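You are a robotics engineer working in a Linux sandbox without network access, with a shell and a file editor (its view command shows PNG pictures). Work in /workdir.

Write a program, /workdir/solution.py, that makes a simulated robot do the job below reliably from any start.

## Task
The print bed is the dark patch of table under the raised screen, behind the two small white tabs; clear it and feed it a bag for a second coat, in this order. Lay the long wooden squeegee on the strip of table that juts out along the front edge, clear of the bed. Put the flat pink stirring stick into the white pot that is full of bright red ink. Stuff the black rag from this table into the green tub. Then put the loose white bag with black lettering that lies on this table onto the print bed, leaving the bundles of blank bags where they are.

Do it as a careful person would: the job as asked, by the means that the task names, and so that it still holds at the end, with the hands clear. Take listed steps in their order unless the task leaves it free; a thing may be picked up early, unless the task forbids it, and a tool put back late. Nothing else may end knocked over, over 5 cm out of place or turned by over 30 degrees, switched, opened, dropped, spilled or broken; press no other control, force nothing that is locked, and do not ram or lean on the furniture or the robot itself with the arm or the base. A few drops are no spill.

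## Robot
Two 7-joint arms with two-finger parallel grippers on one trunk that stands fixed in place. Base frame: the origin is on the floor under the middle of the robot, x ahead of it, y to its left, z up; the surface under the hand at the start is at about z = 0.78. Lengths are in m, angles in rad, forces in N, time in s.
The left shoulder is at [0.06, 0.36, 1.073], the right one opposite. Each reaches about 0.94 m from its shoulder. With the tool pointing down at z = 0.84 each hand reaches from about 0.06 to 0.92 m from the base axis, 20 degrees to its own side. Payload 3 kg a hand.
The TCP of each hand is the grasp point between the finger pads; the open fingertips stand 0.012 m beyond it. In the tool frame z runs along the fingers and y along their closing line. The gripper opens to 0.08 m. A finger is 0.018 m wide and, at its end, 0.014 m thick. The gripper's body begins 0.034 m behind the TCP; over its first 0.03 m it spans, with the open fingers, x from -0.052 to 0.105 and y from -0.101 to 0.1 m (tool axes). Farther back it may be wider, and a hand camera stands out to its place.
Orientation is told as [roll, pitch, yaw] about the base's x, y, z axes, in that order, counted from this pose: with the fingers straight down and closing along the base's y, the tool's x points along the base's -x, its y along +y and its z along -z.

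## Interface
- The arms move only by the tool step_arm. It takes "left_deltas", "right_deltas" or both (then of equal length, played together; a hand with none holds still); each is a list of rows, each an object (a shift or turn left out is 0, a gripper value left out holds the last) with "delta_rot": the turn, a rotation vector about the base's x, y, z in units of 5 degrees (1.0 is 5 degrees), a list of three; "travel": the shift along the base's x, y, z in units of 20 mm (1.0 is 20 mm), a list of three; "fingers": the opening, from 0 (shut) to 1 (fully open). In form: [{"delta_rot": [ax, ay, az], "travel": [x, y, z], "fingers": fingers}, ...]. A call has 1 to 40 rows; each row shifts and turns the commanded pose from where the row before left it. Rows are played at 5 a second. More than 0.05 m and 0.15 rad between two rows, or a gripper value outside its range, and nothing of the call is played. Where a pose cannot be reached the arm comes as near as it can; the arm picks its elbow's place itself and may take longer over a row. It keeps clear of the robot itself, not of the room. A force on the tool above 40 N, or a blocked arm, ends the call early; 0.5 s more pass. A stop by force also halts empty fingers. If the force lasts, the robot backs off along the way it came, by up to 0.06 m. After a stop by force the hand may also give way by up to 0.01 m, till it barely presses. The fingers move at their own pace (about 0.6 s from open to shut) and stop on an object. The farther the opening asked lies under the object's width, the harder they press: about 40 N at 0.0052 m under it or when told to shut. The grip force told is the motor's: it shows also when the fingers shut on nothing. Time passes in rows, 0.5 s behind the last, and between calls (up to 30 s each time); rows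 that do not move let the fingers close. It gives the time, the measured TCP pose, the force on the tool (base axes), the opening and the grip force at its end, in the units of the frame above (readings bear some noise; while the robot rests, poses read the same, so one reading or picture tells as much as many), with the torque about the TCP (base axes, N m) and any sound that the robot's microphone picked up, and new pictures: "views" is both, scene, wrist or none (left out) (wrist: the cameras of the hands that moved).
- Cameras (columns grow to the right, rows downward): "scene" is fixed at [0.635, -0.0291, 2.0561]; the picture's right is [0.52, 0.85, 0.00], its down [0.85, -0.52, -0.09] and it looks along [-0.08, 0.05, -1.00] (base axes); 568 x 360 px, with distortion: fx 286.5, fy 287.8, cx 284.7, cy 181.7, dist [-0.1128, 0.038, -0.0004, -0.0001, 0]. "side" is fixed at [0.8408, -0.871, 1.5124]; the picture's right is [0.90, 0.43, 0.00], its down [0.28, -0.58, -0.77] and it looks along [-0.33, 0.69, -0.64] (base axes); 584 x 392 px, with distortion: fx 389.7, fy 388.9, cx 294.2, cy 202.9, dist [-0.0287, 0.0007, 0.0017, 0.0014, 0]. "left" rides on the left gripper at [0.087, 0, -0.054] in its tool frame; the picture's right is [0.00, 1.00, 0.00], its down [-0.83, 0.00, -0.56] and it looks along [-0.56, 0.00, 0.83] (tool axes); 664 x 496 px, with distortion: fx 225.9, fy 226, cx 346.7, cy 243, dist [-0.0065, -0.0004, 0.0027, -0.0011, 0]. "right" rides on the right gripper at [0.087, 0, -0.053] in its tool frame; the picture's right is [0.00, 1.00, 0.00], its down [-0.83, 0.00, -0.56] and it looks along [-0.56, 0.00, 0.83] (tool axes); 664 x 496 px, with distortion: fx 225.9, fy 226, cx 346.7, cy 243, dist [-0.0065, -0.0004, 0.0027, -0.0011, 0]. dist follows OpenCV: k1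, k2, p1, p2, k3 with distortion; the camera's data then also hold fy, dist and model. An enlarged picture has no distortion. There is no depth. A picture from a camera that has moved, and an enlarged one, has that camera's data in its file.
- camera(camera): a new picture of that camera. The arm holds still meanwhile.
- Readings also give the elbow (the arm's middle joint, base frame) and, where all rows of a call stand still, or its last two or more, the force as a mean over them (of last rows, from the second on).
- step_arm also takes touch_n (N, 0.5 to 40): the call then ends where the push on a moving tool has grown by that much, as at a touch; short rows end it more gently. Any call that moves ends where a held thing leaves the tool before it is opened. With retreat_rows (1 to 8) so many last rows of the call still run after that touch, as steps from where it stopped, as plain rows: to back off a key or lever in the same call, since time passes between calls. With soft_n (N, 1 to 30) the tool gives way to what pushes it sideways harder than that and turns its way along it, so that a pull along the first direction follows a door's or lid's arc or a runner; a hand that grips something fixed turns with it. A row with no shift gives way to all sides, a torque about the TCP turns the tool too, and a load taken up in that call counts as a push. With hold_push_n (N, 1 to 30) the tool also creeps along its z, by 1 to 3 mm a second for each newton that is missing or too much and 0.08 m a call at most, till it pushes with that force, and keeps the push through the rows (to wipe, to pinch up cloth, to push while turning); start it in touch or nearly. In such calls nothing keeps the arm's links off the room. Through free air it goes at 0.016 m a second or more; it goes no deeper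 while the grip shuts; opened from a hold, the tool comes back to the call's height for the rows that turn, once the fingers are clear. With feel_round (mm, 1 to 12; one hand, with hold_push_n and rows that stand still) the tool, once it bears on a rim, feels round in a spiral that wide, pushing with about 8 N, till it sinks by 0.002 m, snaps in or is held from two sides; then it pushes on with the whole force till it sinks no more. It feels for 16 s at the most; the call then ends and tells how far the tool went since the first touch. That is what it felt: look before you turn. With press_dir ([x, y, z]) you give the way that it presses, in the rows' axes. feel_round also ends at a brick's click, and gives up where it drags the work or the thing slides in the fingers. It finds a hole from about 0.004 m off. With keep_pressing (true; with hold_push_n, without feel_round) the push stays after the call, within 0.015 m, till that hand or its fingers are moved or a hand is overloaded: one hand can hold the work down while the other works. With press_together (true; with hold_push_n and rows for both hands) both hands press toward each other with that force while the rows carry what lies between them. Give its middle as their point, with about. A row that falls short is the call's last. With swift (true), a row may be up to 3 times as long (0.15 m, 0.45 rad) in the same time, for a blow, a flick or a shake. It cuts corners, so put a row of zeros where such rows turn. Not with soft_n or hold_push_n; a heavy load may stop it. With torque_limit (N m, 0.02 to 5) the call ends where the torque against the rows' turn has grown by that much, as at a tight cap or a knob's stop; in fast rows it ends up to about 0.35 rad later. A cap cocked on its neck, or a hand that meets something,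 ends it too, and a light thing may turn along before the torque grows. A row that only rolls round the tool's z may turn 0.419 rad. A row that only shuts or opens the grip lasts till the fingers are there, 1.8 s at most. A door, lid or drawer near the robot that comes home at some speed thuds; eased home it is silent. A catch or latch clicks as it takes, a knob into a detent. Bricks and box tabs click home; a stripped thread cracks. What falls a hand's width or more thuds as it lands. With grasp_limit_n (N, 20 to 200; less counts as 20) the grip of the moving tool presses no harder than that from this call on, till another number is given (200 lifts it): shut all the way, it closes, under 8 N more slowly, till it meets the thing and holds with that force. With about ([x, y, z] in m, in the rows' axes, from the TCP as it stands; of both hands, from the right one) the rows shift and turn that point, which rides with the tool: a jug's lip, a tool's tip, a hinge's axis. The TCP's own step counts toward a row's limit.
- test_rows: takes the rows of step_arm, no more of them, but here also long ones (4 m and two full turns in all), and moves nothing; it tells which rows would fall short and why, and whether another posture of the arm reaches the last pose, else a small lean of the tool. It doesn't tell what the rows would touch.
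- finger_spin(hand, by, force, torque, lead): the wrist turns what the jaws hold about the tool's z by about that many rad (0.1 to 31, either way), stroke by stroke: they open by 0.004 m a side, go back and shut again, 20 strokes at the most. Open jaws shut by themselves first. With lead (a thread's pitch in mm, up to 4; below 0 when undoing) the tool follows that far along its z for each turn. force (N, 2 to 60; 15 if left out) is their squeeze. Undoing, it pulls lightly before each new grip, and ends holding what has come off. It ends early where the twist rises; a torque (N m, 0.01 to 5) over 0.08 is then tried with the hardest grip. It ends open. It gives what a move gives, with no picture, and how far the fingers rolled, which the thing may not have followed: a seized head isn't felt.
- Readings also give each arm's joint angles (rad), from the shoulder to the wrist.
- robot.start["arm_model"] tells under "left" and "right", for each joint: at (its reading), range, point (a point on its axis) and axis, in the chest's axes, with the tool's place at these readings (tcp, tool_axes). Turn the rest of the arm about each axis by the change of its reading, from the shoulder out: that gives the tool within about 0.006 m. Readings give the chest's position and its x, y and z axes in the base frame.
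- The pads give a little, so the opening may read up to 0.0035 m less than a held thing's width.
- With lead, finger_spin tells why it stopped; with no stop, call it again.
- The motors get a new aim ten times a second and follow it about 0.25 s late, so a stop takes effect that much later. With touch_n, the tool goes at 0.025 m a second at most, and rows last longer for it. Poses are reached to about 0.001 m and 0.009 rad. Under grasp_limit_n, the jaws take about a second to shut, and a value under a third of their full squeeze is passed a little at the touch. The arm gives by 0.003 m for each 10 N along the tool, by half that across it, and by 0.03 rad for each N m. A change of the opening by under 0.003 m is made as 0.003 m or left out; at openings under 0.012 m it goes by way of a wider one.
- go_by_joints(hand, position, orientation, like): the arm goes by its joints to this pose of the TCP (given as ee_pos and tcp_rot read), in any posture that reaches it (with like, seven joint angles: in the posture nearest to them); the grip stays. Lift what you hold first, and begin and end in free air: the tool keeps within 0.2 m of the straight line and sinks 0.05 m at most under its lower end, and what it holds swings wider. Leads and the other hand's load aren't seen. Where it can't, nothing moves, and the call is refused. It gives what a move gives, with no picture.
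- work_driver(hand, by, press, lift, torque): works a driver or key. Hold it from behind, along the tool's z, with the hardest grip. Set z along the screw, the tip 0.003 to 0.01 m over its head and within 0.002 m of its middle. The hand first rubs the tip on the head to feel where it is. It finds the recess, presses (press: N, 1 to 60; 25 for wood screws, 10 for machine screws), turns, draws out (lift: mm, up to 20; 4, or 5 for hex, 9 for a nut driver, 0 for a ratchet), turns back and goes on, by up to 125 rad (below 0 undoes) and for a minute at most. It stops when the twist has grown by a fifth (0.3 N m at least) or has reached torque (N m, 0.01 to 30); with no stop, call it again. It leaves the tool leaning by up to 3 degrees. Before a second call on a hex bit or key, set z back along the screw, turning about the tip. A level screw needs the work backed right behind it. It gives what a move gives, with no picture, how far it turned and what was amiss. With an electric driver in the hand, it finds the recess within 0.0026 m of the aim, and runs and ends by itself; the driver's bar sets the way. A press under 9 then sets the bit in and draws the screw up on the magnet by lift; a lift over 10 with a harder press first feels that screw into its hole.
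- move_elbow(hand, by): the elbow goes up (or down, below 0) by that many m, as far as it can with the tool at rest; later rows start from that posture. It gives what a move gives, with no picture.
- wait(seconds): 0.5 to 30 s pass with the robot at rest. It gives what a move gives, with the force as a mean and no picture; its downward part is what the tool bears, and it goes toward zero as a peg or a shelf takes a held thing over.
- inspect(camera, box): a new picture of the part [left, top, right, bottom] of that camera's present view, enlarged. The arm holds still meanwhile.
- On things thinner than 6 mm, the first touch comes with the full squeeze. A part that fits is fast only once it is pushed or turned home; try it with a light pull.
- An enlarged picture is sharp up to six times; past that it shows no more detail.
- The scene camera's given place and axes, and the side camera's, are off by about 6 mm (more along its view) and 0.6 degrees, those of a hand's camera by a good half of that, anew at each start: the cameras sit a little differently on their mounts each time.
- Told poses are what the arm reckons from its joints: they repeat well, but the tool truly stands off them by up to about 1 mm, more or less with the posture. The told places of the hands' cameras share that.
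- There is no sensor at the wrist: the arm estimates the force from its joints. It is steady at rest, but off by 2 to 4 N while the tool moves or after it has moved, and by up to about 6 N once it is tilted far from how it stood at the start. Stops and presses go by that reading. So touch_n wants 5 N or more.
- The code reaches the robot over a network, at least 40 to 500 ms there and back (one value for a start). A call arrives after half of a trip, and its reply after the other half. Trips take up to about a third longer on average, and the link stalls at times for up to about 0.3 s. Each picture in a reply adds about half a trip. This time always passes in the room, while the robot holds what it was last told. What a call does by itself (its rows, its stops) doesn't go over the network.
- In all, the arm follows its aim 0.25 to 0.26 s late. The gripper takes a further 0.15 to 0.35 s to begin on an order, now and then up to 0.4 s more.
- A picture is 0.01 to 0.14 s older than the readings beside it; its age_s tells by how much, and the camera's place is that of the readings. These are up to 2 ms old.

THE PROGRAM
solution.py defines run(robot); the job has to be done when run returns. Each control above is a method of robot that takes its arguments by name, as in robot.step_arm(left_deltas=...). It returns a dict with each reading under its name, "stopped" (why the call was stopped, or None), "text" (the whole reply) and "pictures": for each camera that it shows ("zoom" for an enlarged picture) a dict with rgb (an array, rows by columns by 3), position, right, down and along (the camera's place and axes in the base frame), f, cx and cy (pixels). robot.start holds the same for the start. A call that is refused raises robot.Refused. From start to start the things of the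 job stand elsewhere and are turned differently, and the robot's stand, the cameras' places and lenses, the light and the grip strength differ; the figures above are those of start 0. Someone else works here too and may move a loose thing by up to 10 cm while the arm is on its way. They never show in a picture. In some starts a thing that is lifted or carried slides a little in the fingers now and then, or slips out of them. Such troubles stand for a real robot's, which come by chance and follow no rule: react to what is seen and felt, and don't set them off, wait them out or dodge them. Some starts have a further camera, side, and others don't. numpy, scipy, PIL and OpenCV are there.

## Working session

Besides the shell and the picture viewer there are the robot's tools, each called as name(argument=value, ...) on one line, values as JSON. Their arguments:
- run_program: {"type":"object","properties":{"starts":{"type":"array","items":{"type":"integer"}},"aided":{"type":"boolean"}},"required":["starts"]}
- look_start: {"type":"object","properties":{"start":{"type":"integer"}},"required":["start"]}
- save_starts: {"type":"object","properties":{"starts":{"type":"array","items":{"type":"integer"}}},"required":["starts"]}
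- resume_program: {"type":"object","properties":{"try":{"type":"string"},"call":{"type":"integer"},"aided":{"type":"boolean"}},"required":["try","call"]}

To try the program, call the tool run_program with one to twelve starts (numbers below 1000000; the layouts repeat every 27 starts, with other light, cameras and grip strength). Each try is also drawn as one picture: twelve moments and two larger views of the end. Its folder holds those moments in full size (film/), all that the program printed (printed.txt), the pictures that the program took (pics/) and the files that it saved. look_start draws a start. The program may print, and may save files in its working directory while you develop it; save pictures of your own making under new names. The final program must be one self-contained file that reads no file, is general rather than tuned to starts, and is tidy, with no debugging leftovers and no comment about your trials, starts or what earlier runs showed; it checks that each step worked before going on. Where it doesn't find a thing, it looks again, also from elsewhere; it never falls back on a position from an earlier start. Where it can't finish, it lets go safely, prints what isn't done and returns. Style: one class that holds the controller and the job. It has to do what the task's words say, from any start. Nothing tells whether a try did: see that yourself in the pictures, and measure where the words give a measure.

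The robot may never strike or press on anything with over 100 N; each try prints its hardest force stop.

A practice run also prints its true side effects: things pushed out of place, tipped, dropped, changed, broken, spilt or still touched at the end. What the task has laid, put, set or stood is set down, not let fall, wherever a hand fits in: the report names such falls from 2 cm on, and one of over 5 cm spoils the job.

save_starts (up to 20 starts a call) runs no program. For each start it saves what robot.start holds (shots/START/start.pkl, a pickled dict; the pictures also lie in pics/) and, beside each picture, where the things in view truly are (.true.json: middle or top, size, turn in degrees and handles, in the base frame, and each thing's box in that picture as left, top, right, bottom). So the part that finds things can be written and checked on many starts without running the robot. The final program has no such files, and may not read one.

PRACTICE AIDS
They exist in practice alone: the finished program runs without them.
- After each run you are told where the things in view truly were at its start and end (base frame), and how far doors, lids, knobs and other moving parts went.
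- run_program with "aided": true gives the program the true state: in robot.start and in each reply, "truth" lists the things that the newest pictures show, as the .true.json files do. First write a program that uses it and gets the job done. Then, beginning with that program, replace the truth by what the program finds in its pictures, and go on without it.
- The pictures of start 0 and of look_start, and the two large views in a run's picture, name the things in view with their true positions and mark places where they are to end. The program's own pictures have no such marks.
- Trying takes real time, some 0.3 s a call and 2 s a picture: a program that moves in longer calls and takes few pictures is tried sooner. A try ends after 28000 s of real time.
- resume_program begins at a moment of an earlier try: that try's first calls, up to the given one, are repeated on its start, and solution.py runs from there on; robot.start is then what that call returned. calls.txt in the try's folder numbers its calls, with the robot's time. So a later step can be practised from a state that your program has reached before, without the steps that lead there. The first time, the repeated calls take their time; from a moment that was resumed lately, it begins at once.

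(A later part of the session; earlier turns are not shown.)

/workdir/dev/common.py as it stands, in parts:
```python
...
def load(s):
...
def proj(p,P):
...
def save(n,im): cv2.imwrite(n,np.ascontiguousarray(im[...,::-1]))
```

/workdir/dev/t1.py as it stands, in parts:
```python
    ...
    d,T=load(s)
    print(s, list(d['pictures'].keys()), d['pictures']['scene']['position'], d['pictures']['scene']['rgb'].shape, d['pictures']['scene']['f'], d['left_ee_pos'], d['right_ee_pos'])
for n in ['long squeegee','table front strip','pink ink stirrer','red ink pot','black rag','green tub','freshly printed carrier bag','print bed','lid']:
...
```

```bash
cd /workdir/dev; cat > t3.py <<'EOF'
from common import *
for k in range(3):
    ims=[]
    for s in range(9*k,9*k+9):
        d,T=load(s)
        im=d['pictures']['scene']['rgb'].copy()
        cv2.putText(im,str(s),(5,25),0,0.9,(255,255,0),2)
        ims.append(im)
    save(f'../out/scenes{k}.png',np.vstack([np.hstack(ims[3*i:3*i+3]) for i in range(3)]))
EOF
python3 t3.py
```

```text
(no output)
```

View /workdir/out/scenes0.png

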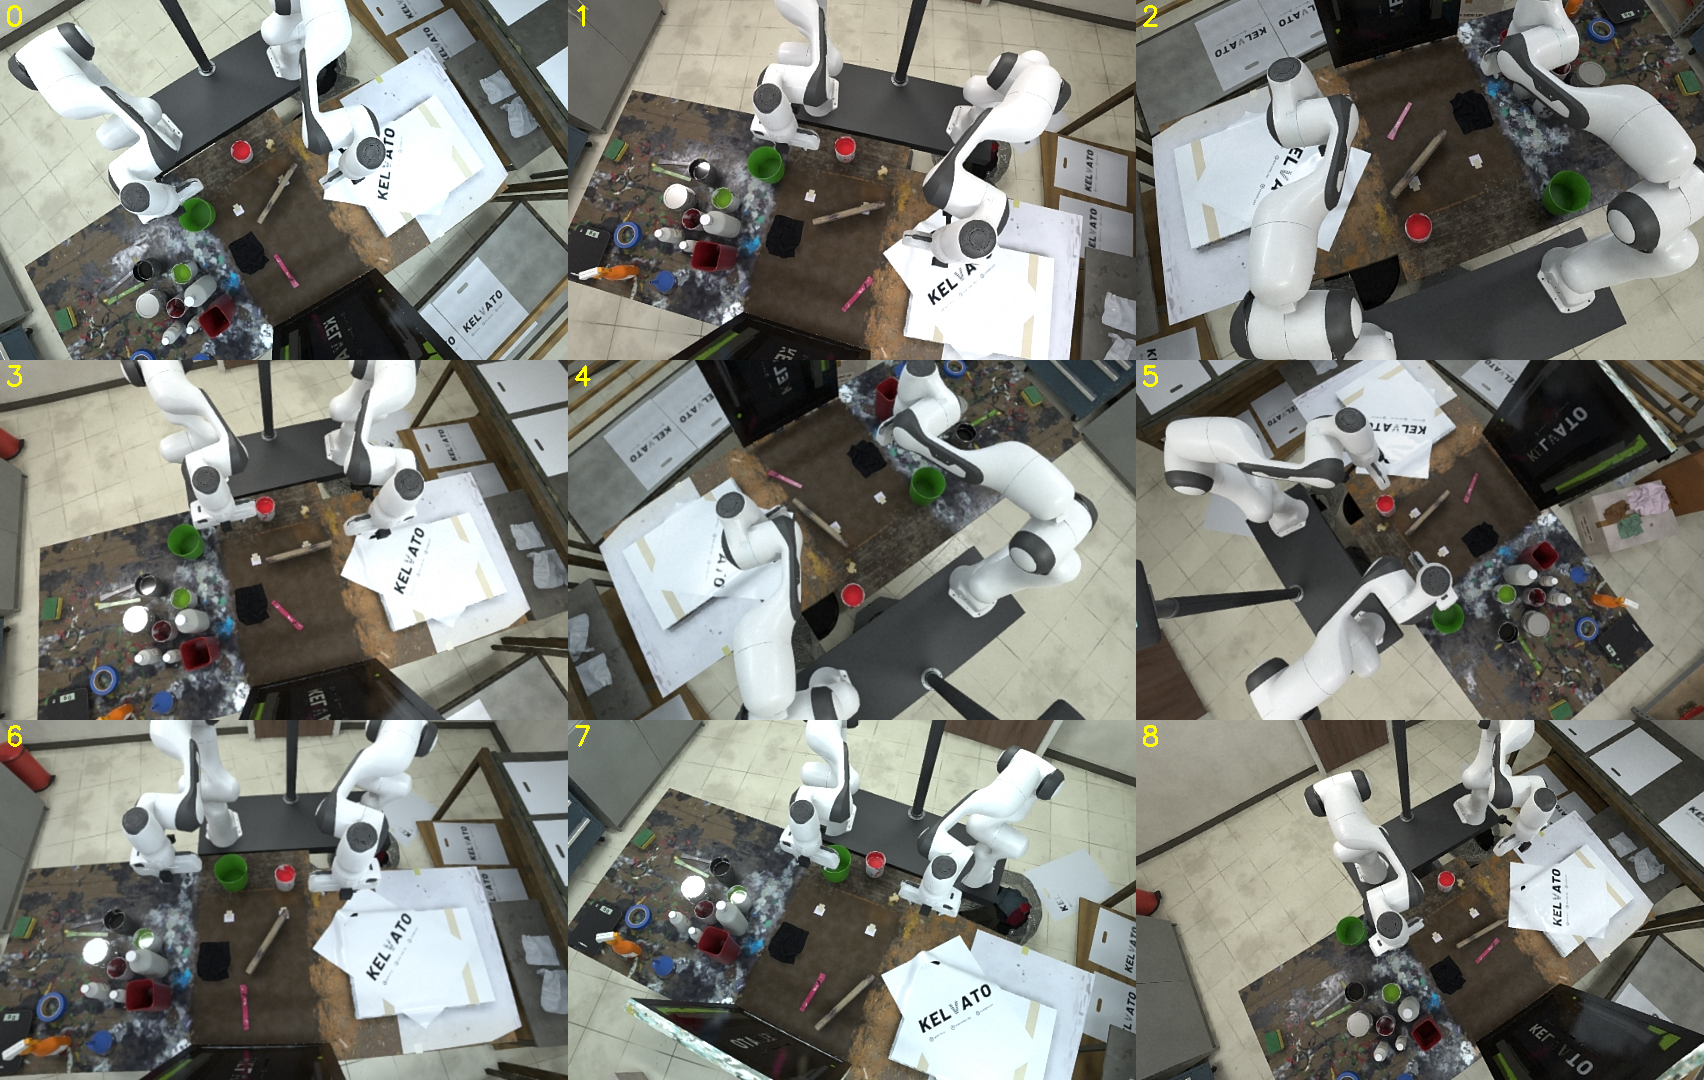

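```bash
cd /workdir/dev; cat > t4.py <<'EOF'
from common import *
ims=[]
for s in [10,11,25]:
    d,T=load(s)
    a=d['pictures']['scene']['rgb'].copy(); b=cv2.resize(d['pictures']['side']['rgb'],(568,381))
    cv2.putText(a,str(s),(5,25),0,0.9,(255,255,0),2)
    ims.append(np.vstack([a,b]))
save('../out/a.png',np.hstack(ims))
EOF
python3 t4.py
```

```text
(no output)
```

View /workdir/out/a.png

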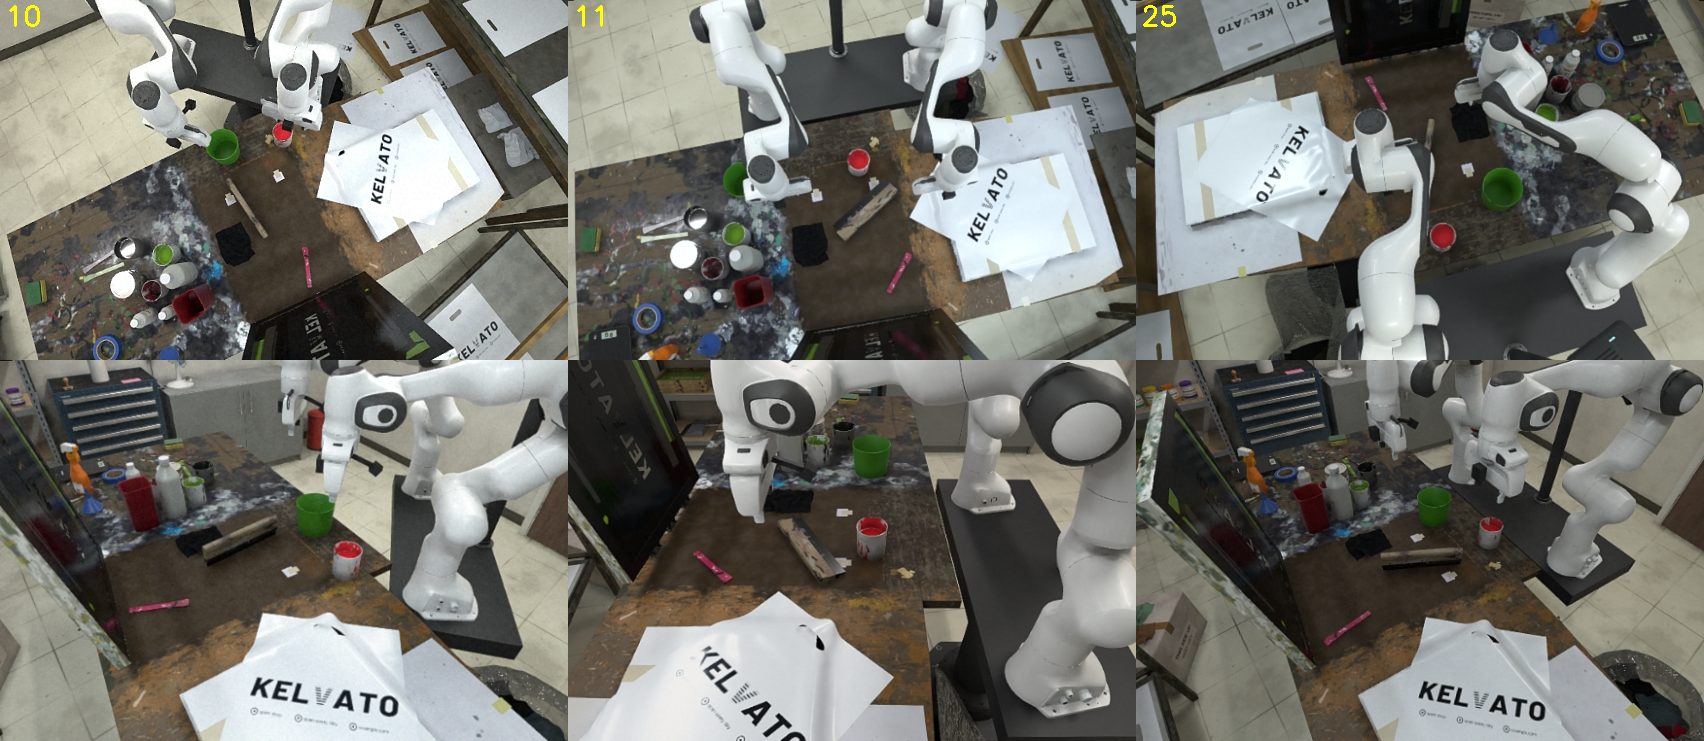

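```bash
cd /workdir/dev; cat >> common.py <<'EOF'
def tframe(T):
    b=T['print bed']; a=np.radians(b['yaw']+90)
    R=np.array([[np.cos(a),-np.sin(a)],[np.sin(a),np.cos(a)]])
    return np.array(b['top'][:2]),R
def ortho_t(p,o,R,z=0.78,x0=-0.7,x1=0.5,y0=-1.25,y1=1.1,res=0.0015,interp=cv2.INTER_CUBIC):
    xs=np.arange(x1,x0,-res);ys=np.arange(y1,y0,-res)
    X,Y=np.meshgrid(xs,ys,indexing='ij')
    P=np.stack([X,Y],-1)@R.T+o
    uv=proj(p,np.concatenate([P,np.full(X.shape+(1,),z)],-1)).astype(np.float32)
    uv=np.nan_to_num(uv,nan=-1)
    h,w=p['rgb'].shape[:2]
    ok=(uv[...,0]>=0)&(uv[...,0]<w-1)&(uv[...,1]>=0)&(uv[...,1]<h-1)
    return cv2.remap(np.ascontiguousarray(p['rgb']),uv[...,0],uv[...,1],interp),ok
EOF
cat > t5.py <<'EOF'
from common import *
st=[]
for s in range(40):
    d,T=load(s); o,R=tframe(T)
    im,ok=ortho_t(d['pictures']['scene'],o,R)
    im[~ok]=0
    st.append((im,ok))
H,W=im.shape[:2]
out=np.zeros((H,W,3),np.uint8)
for r in range(0,H,50):
    a=np.stack([np.where(ok[r:r+50,:,None],im[r:r+50],np.nan) for im,ok in st]).astype(np.float32)
    out[r:r+50]=np.nan_to_num(np.nanpercentile(a,40,axis=0)) if False else np.nan_to_num(np.nanmedian(a,axis=0))
save('../out/median.png',out)
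def px(x,y): return (int((1.1-y)/0.0015),int((0.5-x)/0.0015))
out=(255*(out/255.)**0.75).astype(np.uint8)
cv2.rectangle(out,px(0.205,0.285),px(-0.205,-0.285),(0,255,0),1)
cv2.rectangle(out,px(-0.417+0.12,-0.452+0.695),px(-0.417-0.12,-0.452-0.695),(0,255,255),1)
for x in np.arange(-0.6,0.5,0.1): cv2.putText(out,'%.1f'%x,px(x,1.1),0,0.4,(255,255,0))
for y in np.arange(-1.2,1.1,0.1): cv2.putText(out,'%.1f'%y,px(0.48,y),0,0.4,(255,255,0))
save('../out/a.png',out)
EOF
python3 t5.py 2>/dev/null
```

```text
(no output)
```

View /workdir/out/a.png

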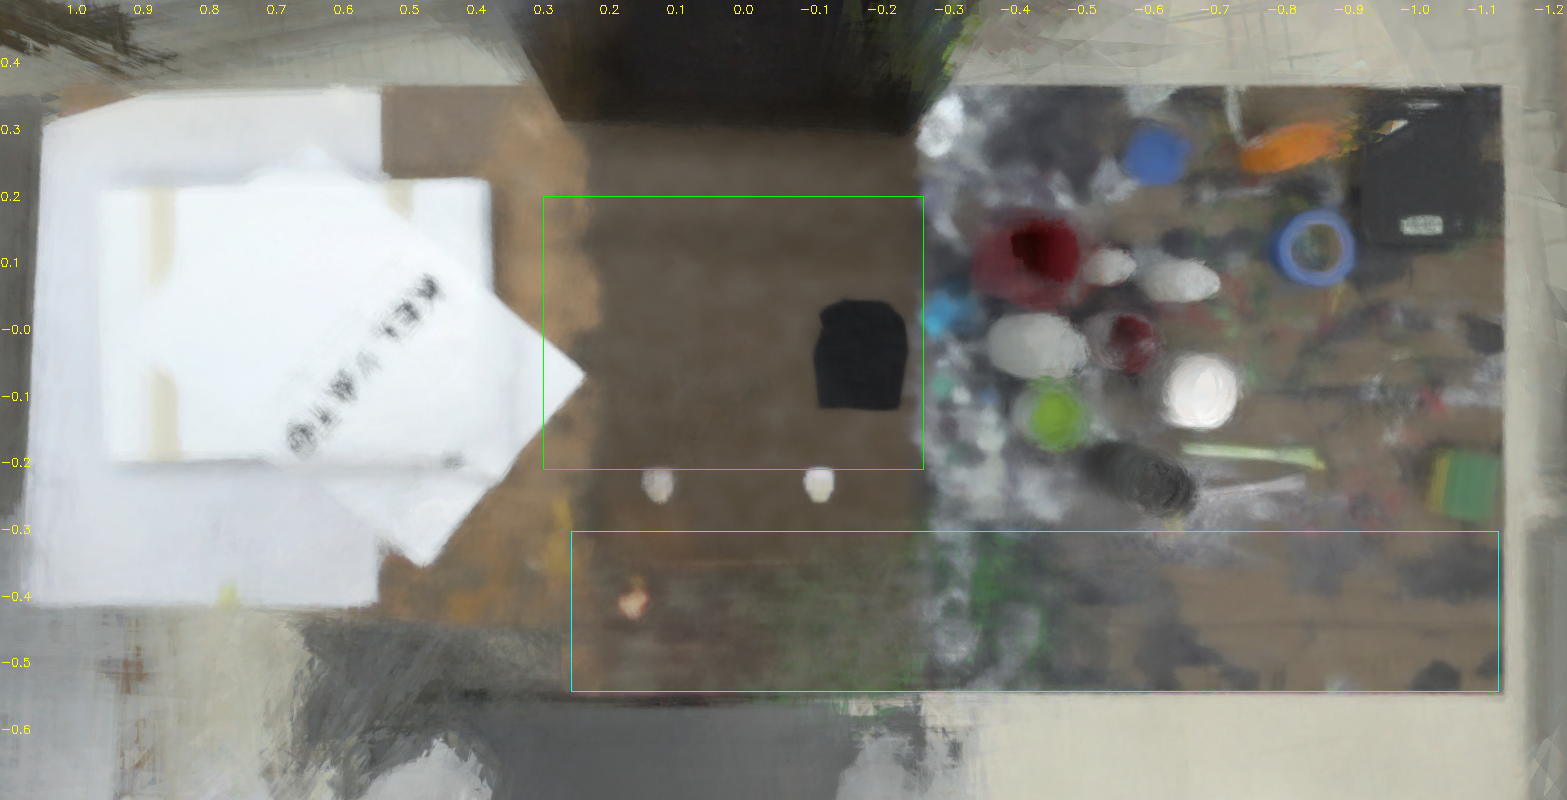

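```bash
cd /workdir
cat > dev/base.py <<'EOF'
import pickle, time
import numpy as np, cv2
from scipy.spatial.transform import Rotation as Rot
DOWN = np.diag([-1.0, 1.0, -1.0])
def rot(axis, a):
    axis=np.asarray(axis,float); return Rot.from_rotvec(axis/np.linalg.norm(axis)*a).as_matrix()
def RZ(a): return rot([0,0,1],a)
class B:
    def __init__(s, robot):
        s.r=robot; s.st=dict(robot.start); s.n=0
    def upd(s,o):
        s.st.update(o); return o
    def pose(s,h):
        return np.array(s.st[h+'_ee_pos']), Rot.from_euler('xyz',s.st[h+'_tcp_rot']).as_matrix()@DOWN
    def rows(s,p0,R0,p,R,g=None,step=0.04,turn=0.12):
        d=np.asarray(p)-p0; w=Rot.from_matrix(R@R0.T).as_rotvec()
        n=max(1,int(np.ceil(max(np.linalg.norm(d)/step,np.linalg.norm(w)/turn))))
        row={'travel':list(map(float,d/n/0.02)),'delta_rot':list(map(float,np.degrees(w)/n/5))}
        if g is not None: row['fingers']=g
        return [dict(row) for _ in range(n)]
    def move(s,h,p=None,R=None,g=None,step=0.04,turn=0.12,**kw):
        p0,R0=s.pose(h)
        rows=s.rows(p0,R0,p0 if p is None else p,R0 if R is None else R,g,step,turn)
        while rows:
            o=s.upd(s.r.step_arm(**{h+'_deltas':rows[:40]},**kw)); rows=rows[40:]
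            if o['stopped']: print('STOP',o['stopped']); break
        q,Q=s.pose(h)
        print('move',h,np.round(q,4),'err %.4f'%(np.linalg.norm(q-p) if p is not None else 0),'rerr %.3f'%(Rot.from_matrix(Q@R.T).magnitude() if R is not None else 0),'F',s.st[h+'_force'],'w',s.st[h+'_width'],'t',s.st['t'])
        return o
    def grip(s,h,g,**kw):
        o=s.upd(s.r.step_arm(**{h+'_deltas':[{'fingers':g}]},**kw))
        print('grip',h,s.st[h+'_width'],s.st[h+'_gripper_force'],s.st[h+'_force'],o['stopped'])
        return o
    def pic(s,cam,box=None,name=None):
        o=s.upd(s.r.camera(camera=cam) if box is None else s.r.inspect(camera=cam,box=box))
        p=list(o['pictures'].values())[0]
        s.n+=1
        pickle.dump((p,o.get('truth')),open('p_%s.pkl'%(name or s.n),'wb'))
        return p
    def truth(s,name=None):
        t=s.st['truth']
        t=t['things'] if isinstance(t,dict) else t
        T={x['name']:x for x in t}
        return T if name is None else T[name]
EOF
cat > dev/e1.py <<'EOF'
def run(robot):
    b=B(robot)
    print(type(robot.start['truth']), list(robot.start.keys()))
    T=b.truth()
    o=robot.test_rows(right_deltas=[{'travel':[10,0,0]},{'travel':[0,0,-15]},{'travel':[25,0,0]},{'delta_rot':[0,0,30]},{'delta_rot':[0,0,30]}])
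    print({k:v for k,v in o.items()})
    o=robot.test_rows(right_deltas=[{'travel':[10,0,0]},{'travel':[0,0,-15]}])
    print({k:v for k,v in o.items()})
    o=b.move('left',[0.55,0.35,1.05],DOWN); print(o['text']); print(list(o.keys()))
    b.pic('left',name='bag1')
    o=b.move('right',[0.5,-0.12,1.0],DOWN)
    b.pic('right',name='sq')
    b.move('right',[0.72,-0.24,0.95],DOWN)
    b.pic('right',name='rag')
    b.move('right',[0.3,-0.5,1.15],DOWN)
    b.move('left',[0.45,0.15,0.92],RZ(0.9)@DOWN)
    b.pic('left',name='bag2')
    b.move('left',[0.25,0.5,1.2],DOWN)
    p=b.pic('scene',name='scene')
    p=b.pic('scene',box=[170,110,400,330],name='zoom')
    print({k:(v if k!='rgb' else v.shape) for k,v in p.items()})
    p=b.pic('scene',box=[0,0,568,360],name='zoom2')
    print({k:(v if k!='rgb' else v.shape) for k,v in p.items()})
    p=b.pic('scene',box=[230,140,254,164],name='zoom3')
    print({k:(v if k!='rgb' else v.shape) for k,v in p.items()})
EOF
cat dev/base.py dev/e1.py > solution.py
```

```text
(no output)
```

run_program(starts=[0], aided=true)

```text
start 0: the program ran to its end; ended at 22 s after 16 calls; force stops 0; side effects: none; picture: runs/003_start0/film.png
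truly, at the start (base frame, m): long squeegee middle [0.552, -0.03, 0.822], turned -64.0 degrees; table front strip top [0.325, -0.545, 0.78], turned -90.0 degrees; pink ink stirrer middle [0.858, -0.181, 0.783], turned 2.0 degrees; red ink pot middle [0.319, -0.066, 0.828], turned -12.0 degrees; black rag middle [0.709, -0.282, 0.789], its own corners [[0.64, -0.334, 0.78], [0.773, -0.339, 0.78], [0.78, -0.218, 0.78], [0.628, -0.218, 0.784]], 72% lying open; green tub middle [0.449, -0.369, 0.835], turned -146.0 degrees; freshly printed carrier bag middle [0.713, 0.463, 0.812], its own corners [[0.742, 0.805, 0.819], [0.391, 0.38, 0.78], [0.681, 0.13, 0.78], [1.033, 0.545, 0.782]], 100% lying open; print bed top [0.742, -0.093, 0.78], turned -90.0 degrees; lid middle [0.727, -0.516, 1.008], turned 4.0 degrees
truly, at the end (base frame, m): long squeegee middle [0.552, -0.03, 0.822], turned -64.0 degrees; table front strip top [0.325, -0.545, 0.78], turned -90.0 degrees; pink ink stirrer middle [0.858, -0.181, 0.783], turned 2.0 degrees; red ink pot middle [0.319, -0.066, 0.828], turned -12.0 degrees; black rag middle [0.709, -0.282, 0.789], its own corners [[0.64, -0.334, 0.78], [0.773, -0.339, 0.78], [0.78, -0.218, 0.78], [0.628, -0.218, 0.784]], 72% lying open; green tub middle [0.449, -0.369, 0.835], turned -146.0 degrees; freshly printed carrier bag middle [0.713, 0.463, 0.812], its own corners [[0.742, 0.805, 0.819], [0.391, 0.38, 0.78], [0.681, 0.13, 0.78], [1.033, 0.545, 0.782]], 100% lying open; print bed top [0.742, -0.093, 0.78], turned -90.0 degrees; lid middle [0.727, -0.516, 1.008], turned 4.0 degrees
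pictures': {}}
move left [0.55   0.3504 1.0494] err 0.0007 rerr 0.003 F [0.8, -0.5, 1.8] w 0.0799 t 2.5
t: 2.5
left_ee_pos: [0.55, 0.3504, 1.0494]
left_tcp_rot: [-0.002, 0.0, -0.002]
left_force: [0.8, -0.5, 1.8]
left_torque: [0.17, 0.13, 0.07]
left_width: 0.0799
left_gripper_force: 0.1
left_joint angles: [0.066, -0.147, -0.045, 2.297, -0.005, 0.991, 0.021]
left_elbow: [0.0961, 0.3609, 1.3979]
right_ee_pos: [0.4229, -0.3154, 1.1467]
right_tcp_rot: [-0.002, -0.002, 0.0]
right_force: [1.5, -1.2, 0.9]
right_torque: [0.11, 0.21, -0.16]
right_width: 0.0799
right_gripper_force: 0.1
right_joint angles: [0.019, -0.616, 0.086, 2.461, 0.049, 1.293, 0.075]
right_elbow: [-0.0559, -0.355, 1.3779]
left joints allow a turn about the tool's z of: [3.665, -2.094]
chest position: [0.0, 0.0001, 1.073]
chest axes: [[1.0, 0.0001, 0.0], [-0.0001, 1.0, 0.0001], [0.0, -0.0001, 1.0]]
['stopped', 'text', 't', 'left_ee_pos', 'left_tcp_rot', 'left_force', 'left_torque', 'left_width', 'left_gripper_force', 'left_joint angles', 'left_elbow', 'right_ee_pos', 'right_tcp_rot', 'right_force', 'right_torque', 'right_width', 'right_gripper_force', 'right_joint angles', 'right_elbow', "left joints allow a turn about the tool's z of", 'chest position', 'chest axes', 'truth', 'pictures']
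move right [ 0.5    -0.1205  0.9997] err 0.0006 rerr 0.003 F [1.8, -1.4, -0.2] w 0.0799 t 5.8
move right [ 0.7195 -0.2388  0.9503] err 0.0013 rerr 0.003 F [0.7, -1.0, 0.6] w 0.0799 t 9.4
move right [ 0.2993 -0.5006  1.1502] err 0.0009 rerr 0.003 F [1.6, -1.7, -0.6] w 0.0799 t 13.5
move left [0.4498 0.1497 0.9194] err 0.0007 rerr 0.010 F [0.1, 0.4, -0.6] w 0.0799 t 15.9
move left [0.2497 0.4994 1.2012] err 0.0014 rerr 0.010 F [-1.3, 0.3, 1.8] w 0.0799 t 19.8
{'position': array([ 0.635 , -0.0291,  2.0561]), 'right': array([0.5243, 0.8515, 0.    ]), 'down': array([ 0.8482, -0.5222, -0.0885]), 'along': array([-0.0754,  0.0464, -0.9961]), 'f': 449.5, 'cx': 283.3, 'cy': 114.7, 'age_s': 0.112, 'rgb': (357, 568, 3)}
{'position': array([ 0.635 , -0.0291,  2.0561]), 'right': array([0.5243, 0.8515, 0.    ]), 'down': array([ 0.8482, -0.5222, -0.0885]), 'along': array([-0.0754,  0.0464, -0.9961]), 'f': 262.0, 'cx': 284.5, 'cy': 180.0, 'age_s': 0.109, 'rgb': (357, 568, 3)}
{'position': array([ 0.635 , -0.0291,  2.0561]), 'right': array([0.5243, 0.8515, 0.    ]), 'down': array([ 0.8482, -0.5222, -0.0885]), 'along': array([-0.0754,  0.0464, -0.9961]), 'f': 4143.3, 'cx': 904.2, 'cy': 608.1, 'age_s': 0.107, 'rgb': (357, 568, 3)}
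```

```bash
cd /workdir; ls runs/003_start0 runs/003_start0/*/ | head -60; head -c 2500 runs/003_start0/printed.txt; cat runs/003_start0/calls.txt | cut -c1-200 | head -5
```

```text
runs/003_start0:
calls.txt
film
film.png
p_bag1.pkl
p_bag2.pkl
p_rag.pkl
p_scene.pkl
p_sq.pkl
p_zoom.pkl
p_zoom2.pkl
p_zoom3.pkl
pics
printed.txt
solution.py

runs/003_start0/film/:
00_0s.png
01_0s.png
02_6s.png
03_6s.png
04_14s.png
05_14s.png
06_20s.png
07_20s.png
08_20s.png
09_20s.png
10_22s.png
11_22s.png

runs/003_start0/pics/:
000_left.json
000_left.png
000_right.json
000_right.png
000_scene.json
000_scene.png
000_side.json
000_side.png
004_left.json
004_left.png
007_right.json
007_right.png
009_right.json
009_right.png
013_left.json
013_left.png
016_scene.json
016_scene.png
017_zoom.json
017_zoom.png
018_zoom.json
018_zoom.png
019_zoom.json
019_zoom.png
<class 'list'> ['stopped', 'text', 't', 'left_ee_pos', 'left_tcp_rot', 'left_force', 'left_torque', 'left_width', 'left_gripper_force', 'left_joint angles', 'left_elbow', 'right_ee_pos', 'right_tcp_rot', 'right_force', 'right_torque', 'right_width', 'right_gripper_force', 'right_joint angles', 'right_elbow', 'chest position', 'chest axes', 'truth', 'pictures', 'arm_model']
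{'stopped': None, 'text': 'right hand would fall short: row 3, 4, 5 (row 3: the arm is stretched; short by 0.257 m and 0.0 rad; no clear posture reaches the last pose from here)', 'right hand would fall short': 'row 3, 4, 5 (row 3: the arm is stretched; short by 0.257 m and 0.0 rad; no clear posture reaches the last pose from here)', 'truth': [{'name': 'long squeegee', 'centre': [0.552, -0.03, 0.822], 'size': [0.295, 0.024, 0.082], 'yaw': -64.0, 'tilt': 0, 'foot_top_z': [0.78, 0.864]}, {'name': 'table front strip', 'top': [0.325, -0.545, 0.78], 'size': [1.39, 0.24], 'yaw': -90.0}, {'name': 'pink ink stirrer', 'centre': [0.858, -0.181, 0.783], 'size': [0.17, 0.029, 0.007], 'yaw': 2.0, 'tilt': 0, 'foot_top_z': [0.78, 0.787]}, {'name': 'red ink pot', 'centre': [0.319, -0.066, 0.828], 'size': [0.087, 0.085, 0.095], 'yaw': -12.0, 'tilt': 0, 'foot_top_z': [0.78, 0.875]}, {'name': 'black rag', 'centre': [0.709, -0.282, 0.789], 'corners': [[0.78, -0.218, 0.78], [0.628, -0.218, 0.784], [0.629, -0.337, 0.782], [0.789, -0.326, 0.791]], 'top_z': 0.808, 'own_corners': [[0.64, -0.334, 0.78], [0.773, -0.339, 0.78], [0.78, -0.218, 0.78], [0.628, -0.218, 0.784]], 'lies_open': 0.72}, {'name': 'green tub', 'centre': [0.449, -0.369, 0.835], 'size': [0.14, 0.136, 0.11], 'yaw': -146.0, 'tilt': 0, 'foot_top_z': [0.78, 0.89]}, {'name': 'freshly printed carrier bag', 'centre': [0.713, 0.463, 0.812], 'corners': [[1.033, 0.545, 0.782], [0.742, 0.805, 0.819], [0.391, 0.38, 0.78], [0.681, 0.13, 0.78]], 'top_z': 0.822, 'own_corners': [[0.742, 0.805, 0.819], [0.391, 0.38, 0.78], [0.681, 0.13, 0.78], [1.033, 0.545, 0.782]], 'lies_open': 1.0}, {'name': 'print bed', 'top': [0.742, -0.093, 0.78], 'size': [0.57, 0.41], 'yaw': -90.0}, {'name': 'lid', 'centre': [0.727, -0.516, 1.008], 'size': [0.038, 0.038,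 0.016], 'yaw': 4.0, 'tilt': 0, 'foot_top_z': [1.0, 1.016]}], 'pictures': {}}
{'stopped': None, 'text': 'every row is in reach', 'every row is in reach': '', 'truth': [{'name': 'long squeegee', 'centre': [0.552, -0.03, 0.822], 'size': [0.295, 0.024, 0.082], 'yaw': -64.0, 'tilt': 0, 'foot_top_z': [0.78, 0.864]}, {'name': 't1 0.2 s test_rows
2 0.5 s test_rows
3 2.5 s step_arm
4 2.7 s camera
5 5.8 s step_arm
```

```bash
cd /workdir; cat > dev/mont.py <<'EOF'
import sys,cv2,numpy as np,glob
# mont.py out cols width files...
out,cols,w=sys.argv[1],int(sys.argv[2]),int(sys.argv[3])
ims=[]
for f in sys.argv[4:]:
    im=cv2.imread(f); im=cv2.resize(im,(w,int(im.shape[0]*w/im.shape[1])),interpolation=cv2.INTER_AREA if w<im.shape[1] else cv2.INTER_CUBIC)
    cv2.putText(im,'/'.join(f.split('/')[-3:]).replace('/pics','').replace('.png',''),(3,12),0,0.4,(0,255,255),1)
    ims.append(im)
h=max(i.shape[0] for i in ims)
ims=[np.pad(i,((0,h-i.shape[0]),(0,0),(0,0))) for i in ims]
while len(ims)%cols: ims.append(np.zeros_like(ims[0]))
cv2.imwrite(out,np.vstack([np.hstack(ims[i:i+cols]) for i in range(0,len(ims),cols)]))
EOF
P=runs/003_start0/pics; python3 dev/mont.py out/a.png 2 760 $P/004_left.png $P/007_right.png $P/009_right.png $P/013_left.png
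```

```text
(no output)
```

View /workdir/out/a.png

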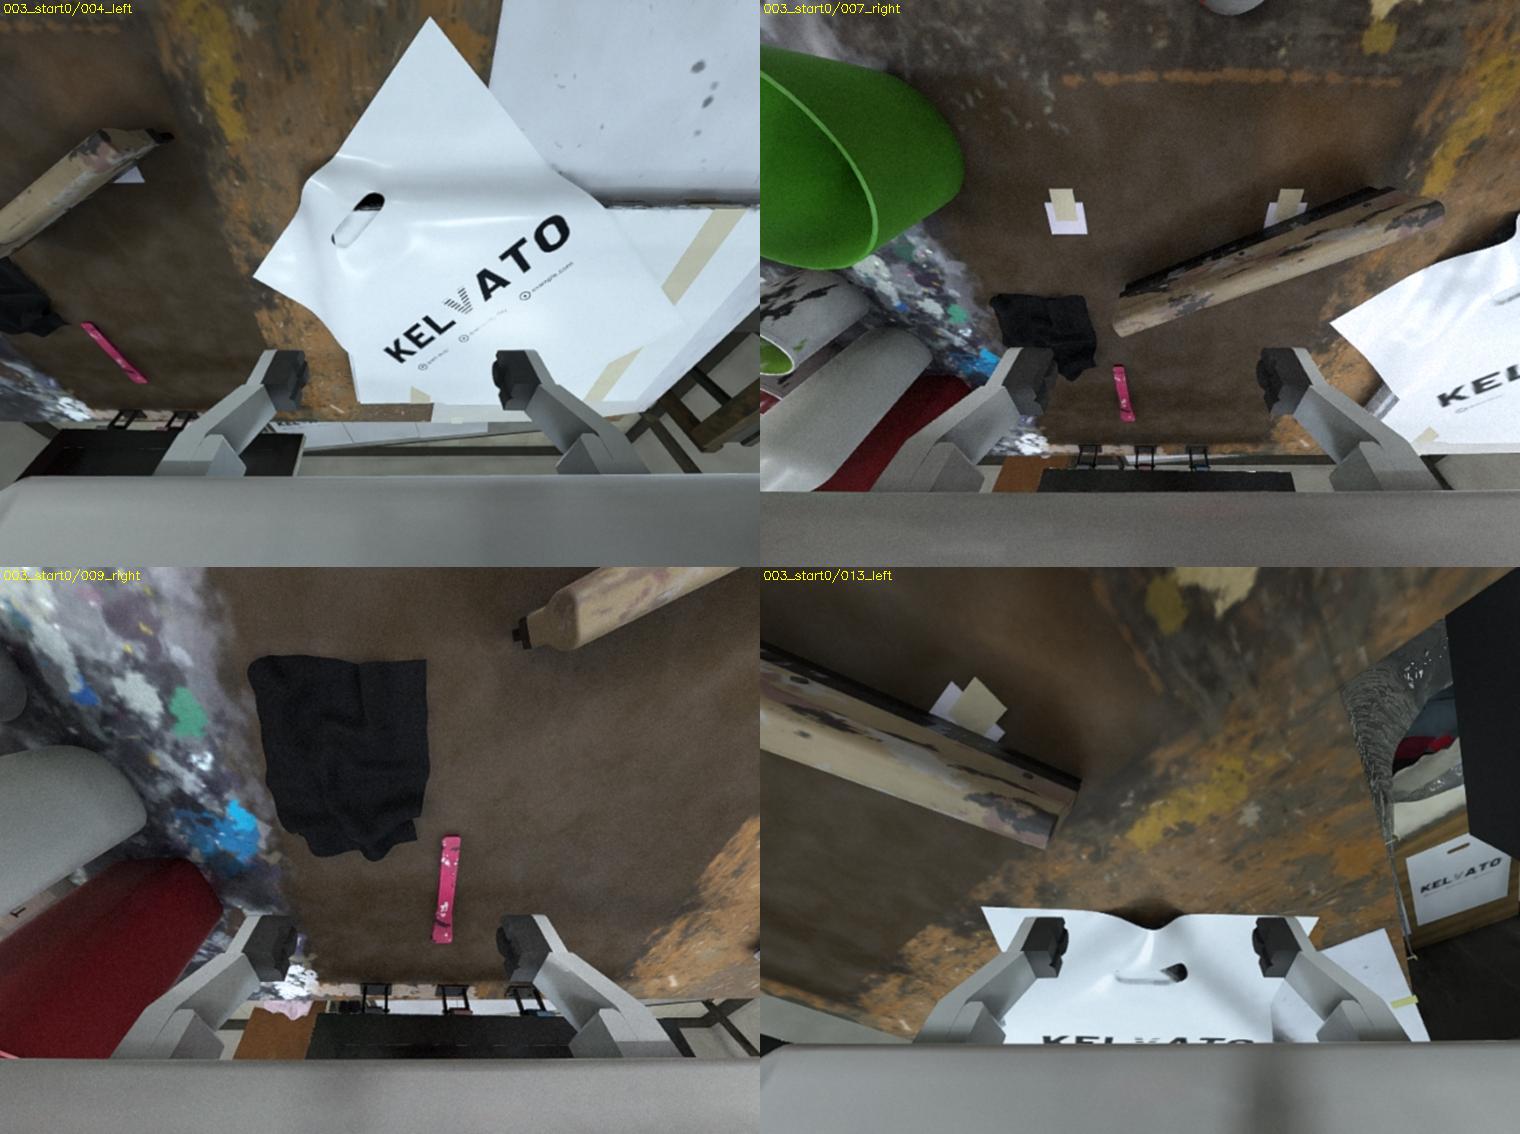

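```bash
cd /workdir
cat > dev/kin.py <<'EOF'
import numpy as np
from scipy.spatial.transform import Rotation as Rot
DOWN = np.diag([-1.0, 1.0, -1.0])
def rot(axis, a):
    axis=np.asarray(axis,float); return Rot.from_rotvec(axis/np.linalg.norm(axis)*a).as_matrix()
def RZ(a): return rot([0,0,1],a)
def skew(a): return np.array([[0,-a[2],a[1]],[a[2],0,-a[0]],[-a[1],a[0],0.]])
class Arm:
    def __init__(s,m,chest):
        s.q0=np.array(m['at']); s.lo,s.hi=np.array(m['range']).T
        s.pt=np.array(m['point'])+chest; s.ax=np.array(m['axis']); s.ax/=np.linalg.norm(s.ax,axis=1)[:,None]
        s.K=np.array([skew(a) for a in s.ax]); s.K2=s.K@s.K
        s.tcp=np.array(m['tcp'])+chest; s.R=Rot.from_matrix(np.array(m['tool_axes']).T).as_matrix()
    def fk(s,q):
        d=(q-s.q0)[:,None,None]
        Rs=np.eye(3)+np.sin(d)*s.K+(1-np.cos(d))*s.K2
        R=np.eye(3);t=np.zeros(3);P=np.empty((7,3));A=np.empty((7,3))
        for i in range(7):
            P[i]=R@s.pt[i]+t;A[i]=R@s.ax[i]
            R=R@Rs[i]; t=P[i]-R@s.pt[i]
        return R@s.tcp+t,R@s.R,P,A
    def ik(s,q,p,R,it=30):
        q=q.copy()
        for k in range(it):
            x,Q,P,A=s.fk(q)
            E=R@Q.T
            e=np.r_[p-x,0.3*Rot.from_matrix(E).as_rotvec()]
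            if np.linalg.norm(e)<5e-4: break
            J=np.vstack([np.cross(A,x-P).T,0.3*A.T])
            Jp=J.T@np.linalg.inv(J@J.T+1e-4*np.eye(6))
            n=np.zeros(7); n[2]=-0.1*q[2]
            dq=Jp@e+(np.eye(7)-Jp@J)@n
            dq*=min(1,0.3/np.abs(dq).max())
            q=np.clip(q+dq,s.lo,s.hi)
        return q,np.linalg.norm(e)
EOF
cat > dev/t6.py <<'EOF'
from common import *
from kin import *
d,T=load(0)
for h,sg in(('right',-1),('left',1)):
    a=Arm(d['arm_model'][h],np.array(d['chest position']))
    for z in (0.79,0.85,1.0):
      for lean in (0,10,20,30,40):
        q=a.q0.copy(); last=None
        R=rot([0,1,0],-np.radians(lean))@DOWN
        for x in np.arange(0.5,1.2,0.005):
            q,e=a.ik(q,np.array([x,sg*0.36,z]),R)
            if e>1e-3 : break
            if q[3]>0.75: l2=x
            last=x;lq=q
        if h=='right': print(h,z,lean,'reach',round(last-0.06,3),'comfortable',round(l2-0.06,3),np.round(lq,2))
# screen geometry
for s in (10,25,11):
    d,T=load(s); o,R=tframe(T); p=d['pictures']['side']; print(s,(p['position'][:2]-o)@R,p['position'][2])
def back(s,u,v,y):
    d,T=load(s); o,R=tframe(T); p=d['pictures']['side']
    v=v*p['rgb'].shape[0]/381;u=u*p['rgb'].shape[1]/568
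    r=p['along']+p['right']*(u-p['cx'])/p['f']+p['down']*(v-p['cy'])/p['f']
    c=np.r_[(p['position'][:2]-o)@R,p['position'][2]]; r=np.r_[r[:2]@R,r[2]]
    return c+r*(y-c[1])/r[1]
print(back(10,128,305,0.27),back(10,0,150,0.27),back(25,1312-1136,305,0.27),back(25,0,130,0.27))
EOF
cd dev; python3 t6.py
```

```text
right 0.79 0 reach 0.8 comfortable 0.795 [-0.    1.31  0.    0.66 -0.    1.16  0.  ]
right 0.79 10 reach 0.835 comfortable 0.825 [-0.    1.39  0.01  0.58 -0.01  1.    0.  ]
right 0.79 20 reach 0.86 comfortable 0.855 [-0.    1.38  0.    0.65 -0.    0.76  0.  ]Traceback (most recent call last):
  File "/workdir/dev/t6.py", line 15, in <module>
    if h=='right': print(h,z,lean,'reach',round(last-0.06,3),'comfortable',round(l2-0.06,3),np.round(lq,2))
                                                ~~~~^~~~~
TypeError: unsupported operand type(s) for -: 'NoneType' and 'float'
```

```bash
cd /workdir/dev; sed -i 's/for x in np.arange(0.5,1.2,0.005):/for x in np.arange(0.6,1.2,0.005):/; s/q,e=a.ik(q,np.array(\[x,sg\*0.36,z\]),R)/q,e=a.ik(q,np.array([x,sg*0.36,z]),R,100)/; s/if e>1e-3 : break/if e>1e-3 and last: break/' t6.py; python3 t6.py
```

```text
right 0.79 0 reach 0.8 comfortable 0.795 [-0.    1.31  0.01  0.66 -0.01  1.16  0.  ]
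right 0.79 10 reach 0.835 comfortable 0.825 [-0.    1.39  0.01  0.58 -0.01  1.    0.  ]
right 0.79 20 reach 0.86 comfortable 0.855 [-0.01  1.38  0.04  0.65 -0.04  0.76  0.01]
right 0.79 30 reach 0.88 comfortable 0.875 [-0.01  1.41  0.03  0.67 -0.05  0.54  0.02]
right 0.79 40 reach 0.54 comfortable 0.54 [-0.    0.64  0.    2.5   0.   -0.58 -0.  ]
right 0.85 0 reach 0.805 comfortable 0.8 [-0.    1.25  0.    0.63 -0.    1.26  0.  ]
right 0.85 10 reach 0.84 comfortable 0.83 [-0.    1.29  0.01  0.6  -0.01  1.08  0.  ]
right 0.85 20 reach 0.87 comfortable 0.86 [-0.    1.34  0.01  0.57 -0.02  0.88  0.  ]
right 0.85 30 reach 0.89 comfortable 0.885 [-0.01  1.33  0.02  0.67 -0.03  0.62  0.01]
right 0.85 40 reach 0.91 comfortable 0.9 [ 0.    1.48 -0.02  0.48  0.02  0.49 -0.01]
right 1.0 0 reach 0.795 comfortable 0.785 [-0.    1.1   0.    0.52 -0.    1.52  0.  ]
right 1.0 10 reach 0.83 comfortable 0.825 [-0.    1.06  0.    0.64 -0.    1.27  0.  ]
right 1.0 20 reach 0.865 comfortable 0.855 [-0.    1.1   0.    0.62 -0.    1.07  0.  ]
right 1.0 30 reach 0.895 comfortable 0.885 [-0.    1.15  0.    0.6  -0.    0.86  0.  ]
right 1.0 40 reach 0.92 comfortable 0.91 [-0.    1.28  0.    0.47 -0.    0.7   0.  ]
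10 [0.25385133 0.85347788] 1.5677
25 [0.2532 0.752 ] 1.6878
11 [-0.2689  0.91  ] 1.5486
[0.31114977 0.27       0.86893661] [0.37259097 0.27       1.29232693] [0.30250361 0.27       0.88404179] [0.39025565 0.27       1.44777699]
```

```bash
cd /workdir
cat > dev/e2.py <<'EOF'
def run(robot):
    b=B(robot)
    sq=b.truth('long squeegee'); c=np.array(sq['centre']); yaw=np.radians(sq['yaw'])
    b.move('left',[0.4,0.5,1.15],DOWN)
    u=np.array([np.cos(yaw),np.sin(yaw),0]); n=np.array([-u[1],u[0],0])
    R=RZ(yaw)@DOWN
    b.move('right',c+[0,0,0.2],R)
    b.pic('right',name='sq1')
    b.move('right',c+[0,0,0.07]-0.12*u,R)
    b.pic('right',name='sq2')
    b.move('right',c+[0,0,0.06],R)
    b.pic('right',name='sq3')
    # heights across the squeegee
    b.grip('right',0.0)
    for off in (-0.045,-0.035,-0.02,0.0,0.02,0.035,0.045):
        p=c+off*n; p[2]=0.835
        b.move('right',p,R)
        p[2]=0.785
        b.move('right',p,R,step=0.003,touch_n=5)
        print('   OFF',off,'tip z',b.pose('right')[0][2]-0.012)
        p[2]=0.835
        b.move('right',p,R)
    b.move('right',[0.7,-0.15,0.95],DOWN)
    b.grip('right',1.0)
    for lean in (0,20,35,45):
        R=rot([0,1,0],-np.radians(lean))@RZ(np.pi*0.999)@DOWN
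        if lean==0: b.move('right',[0.78,-0.13,0.95],RZ(1.5)@DOWN)
        b.move('right',[0.78,-0.13,0.86],R)
        b.move('right',[0.78,-0.13,0.78],R,step=0.003,touch_n=6)
        print('   LEAN',lean,b.pose('right')[0],b.st['right_torque'],b.st['right_joint angles'])
        if lean==35: b.pic('side')
        b.move('right',[0.78,-0.13,0.86],R)
EOF
cat dev/base.py dev/e2.py > solution.py
```

```text
(no output)
```

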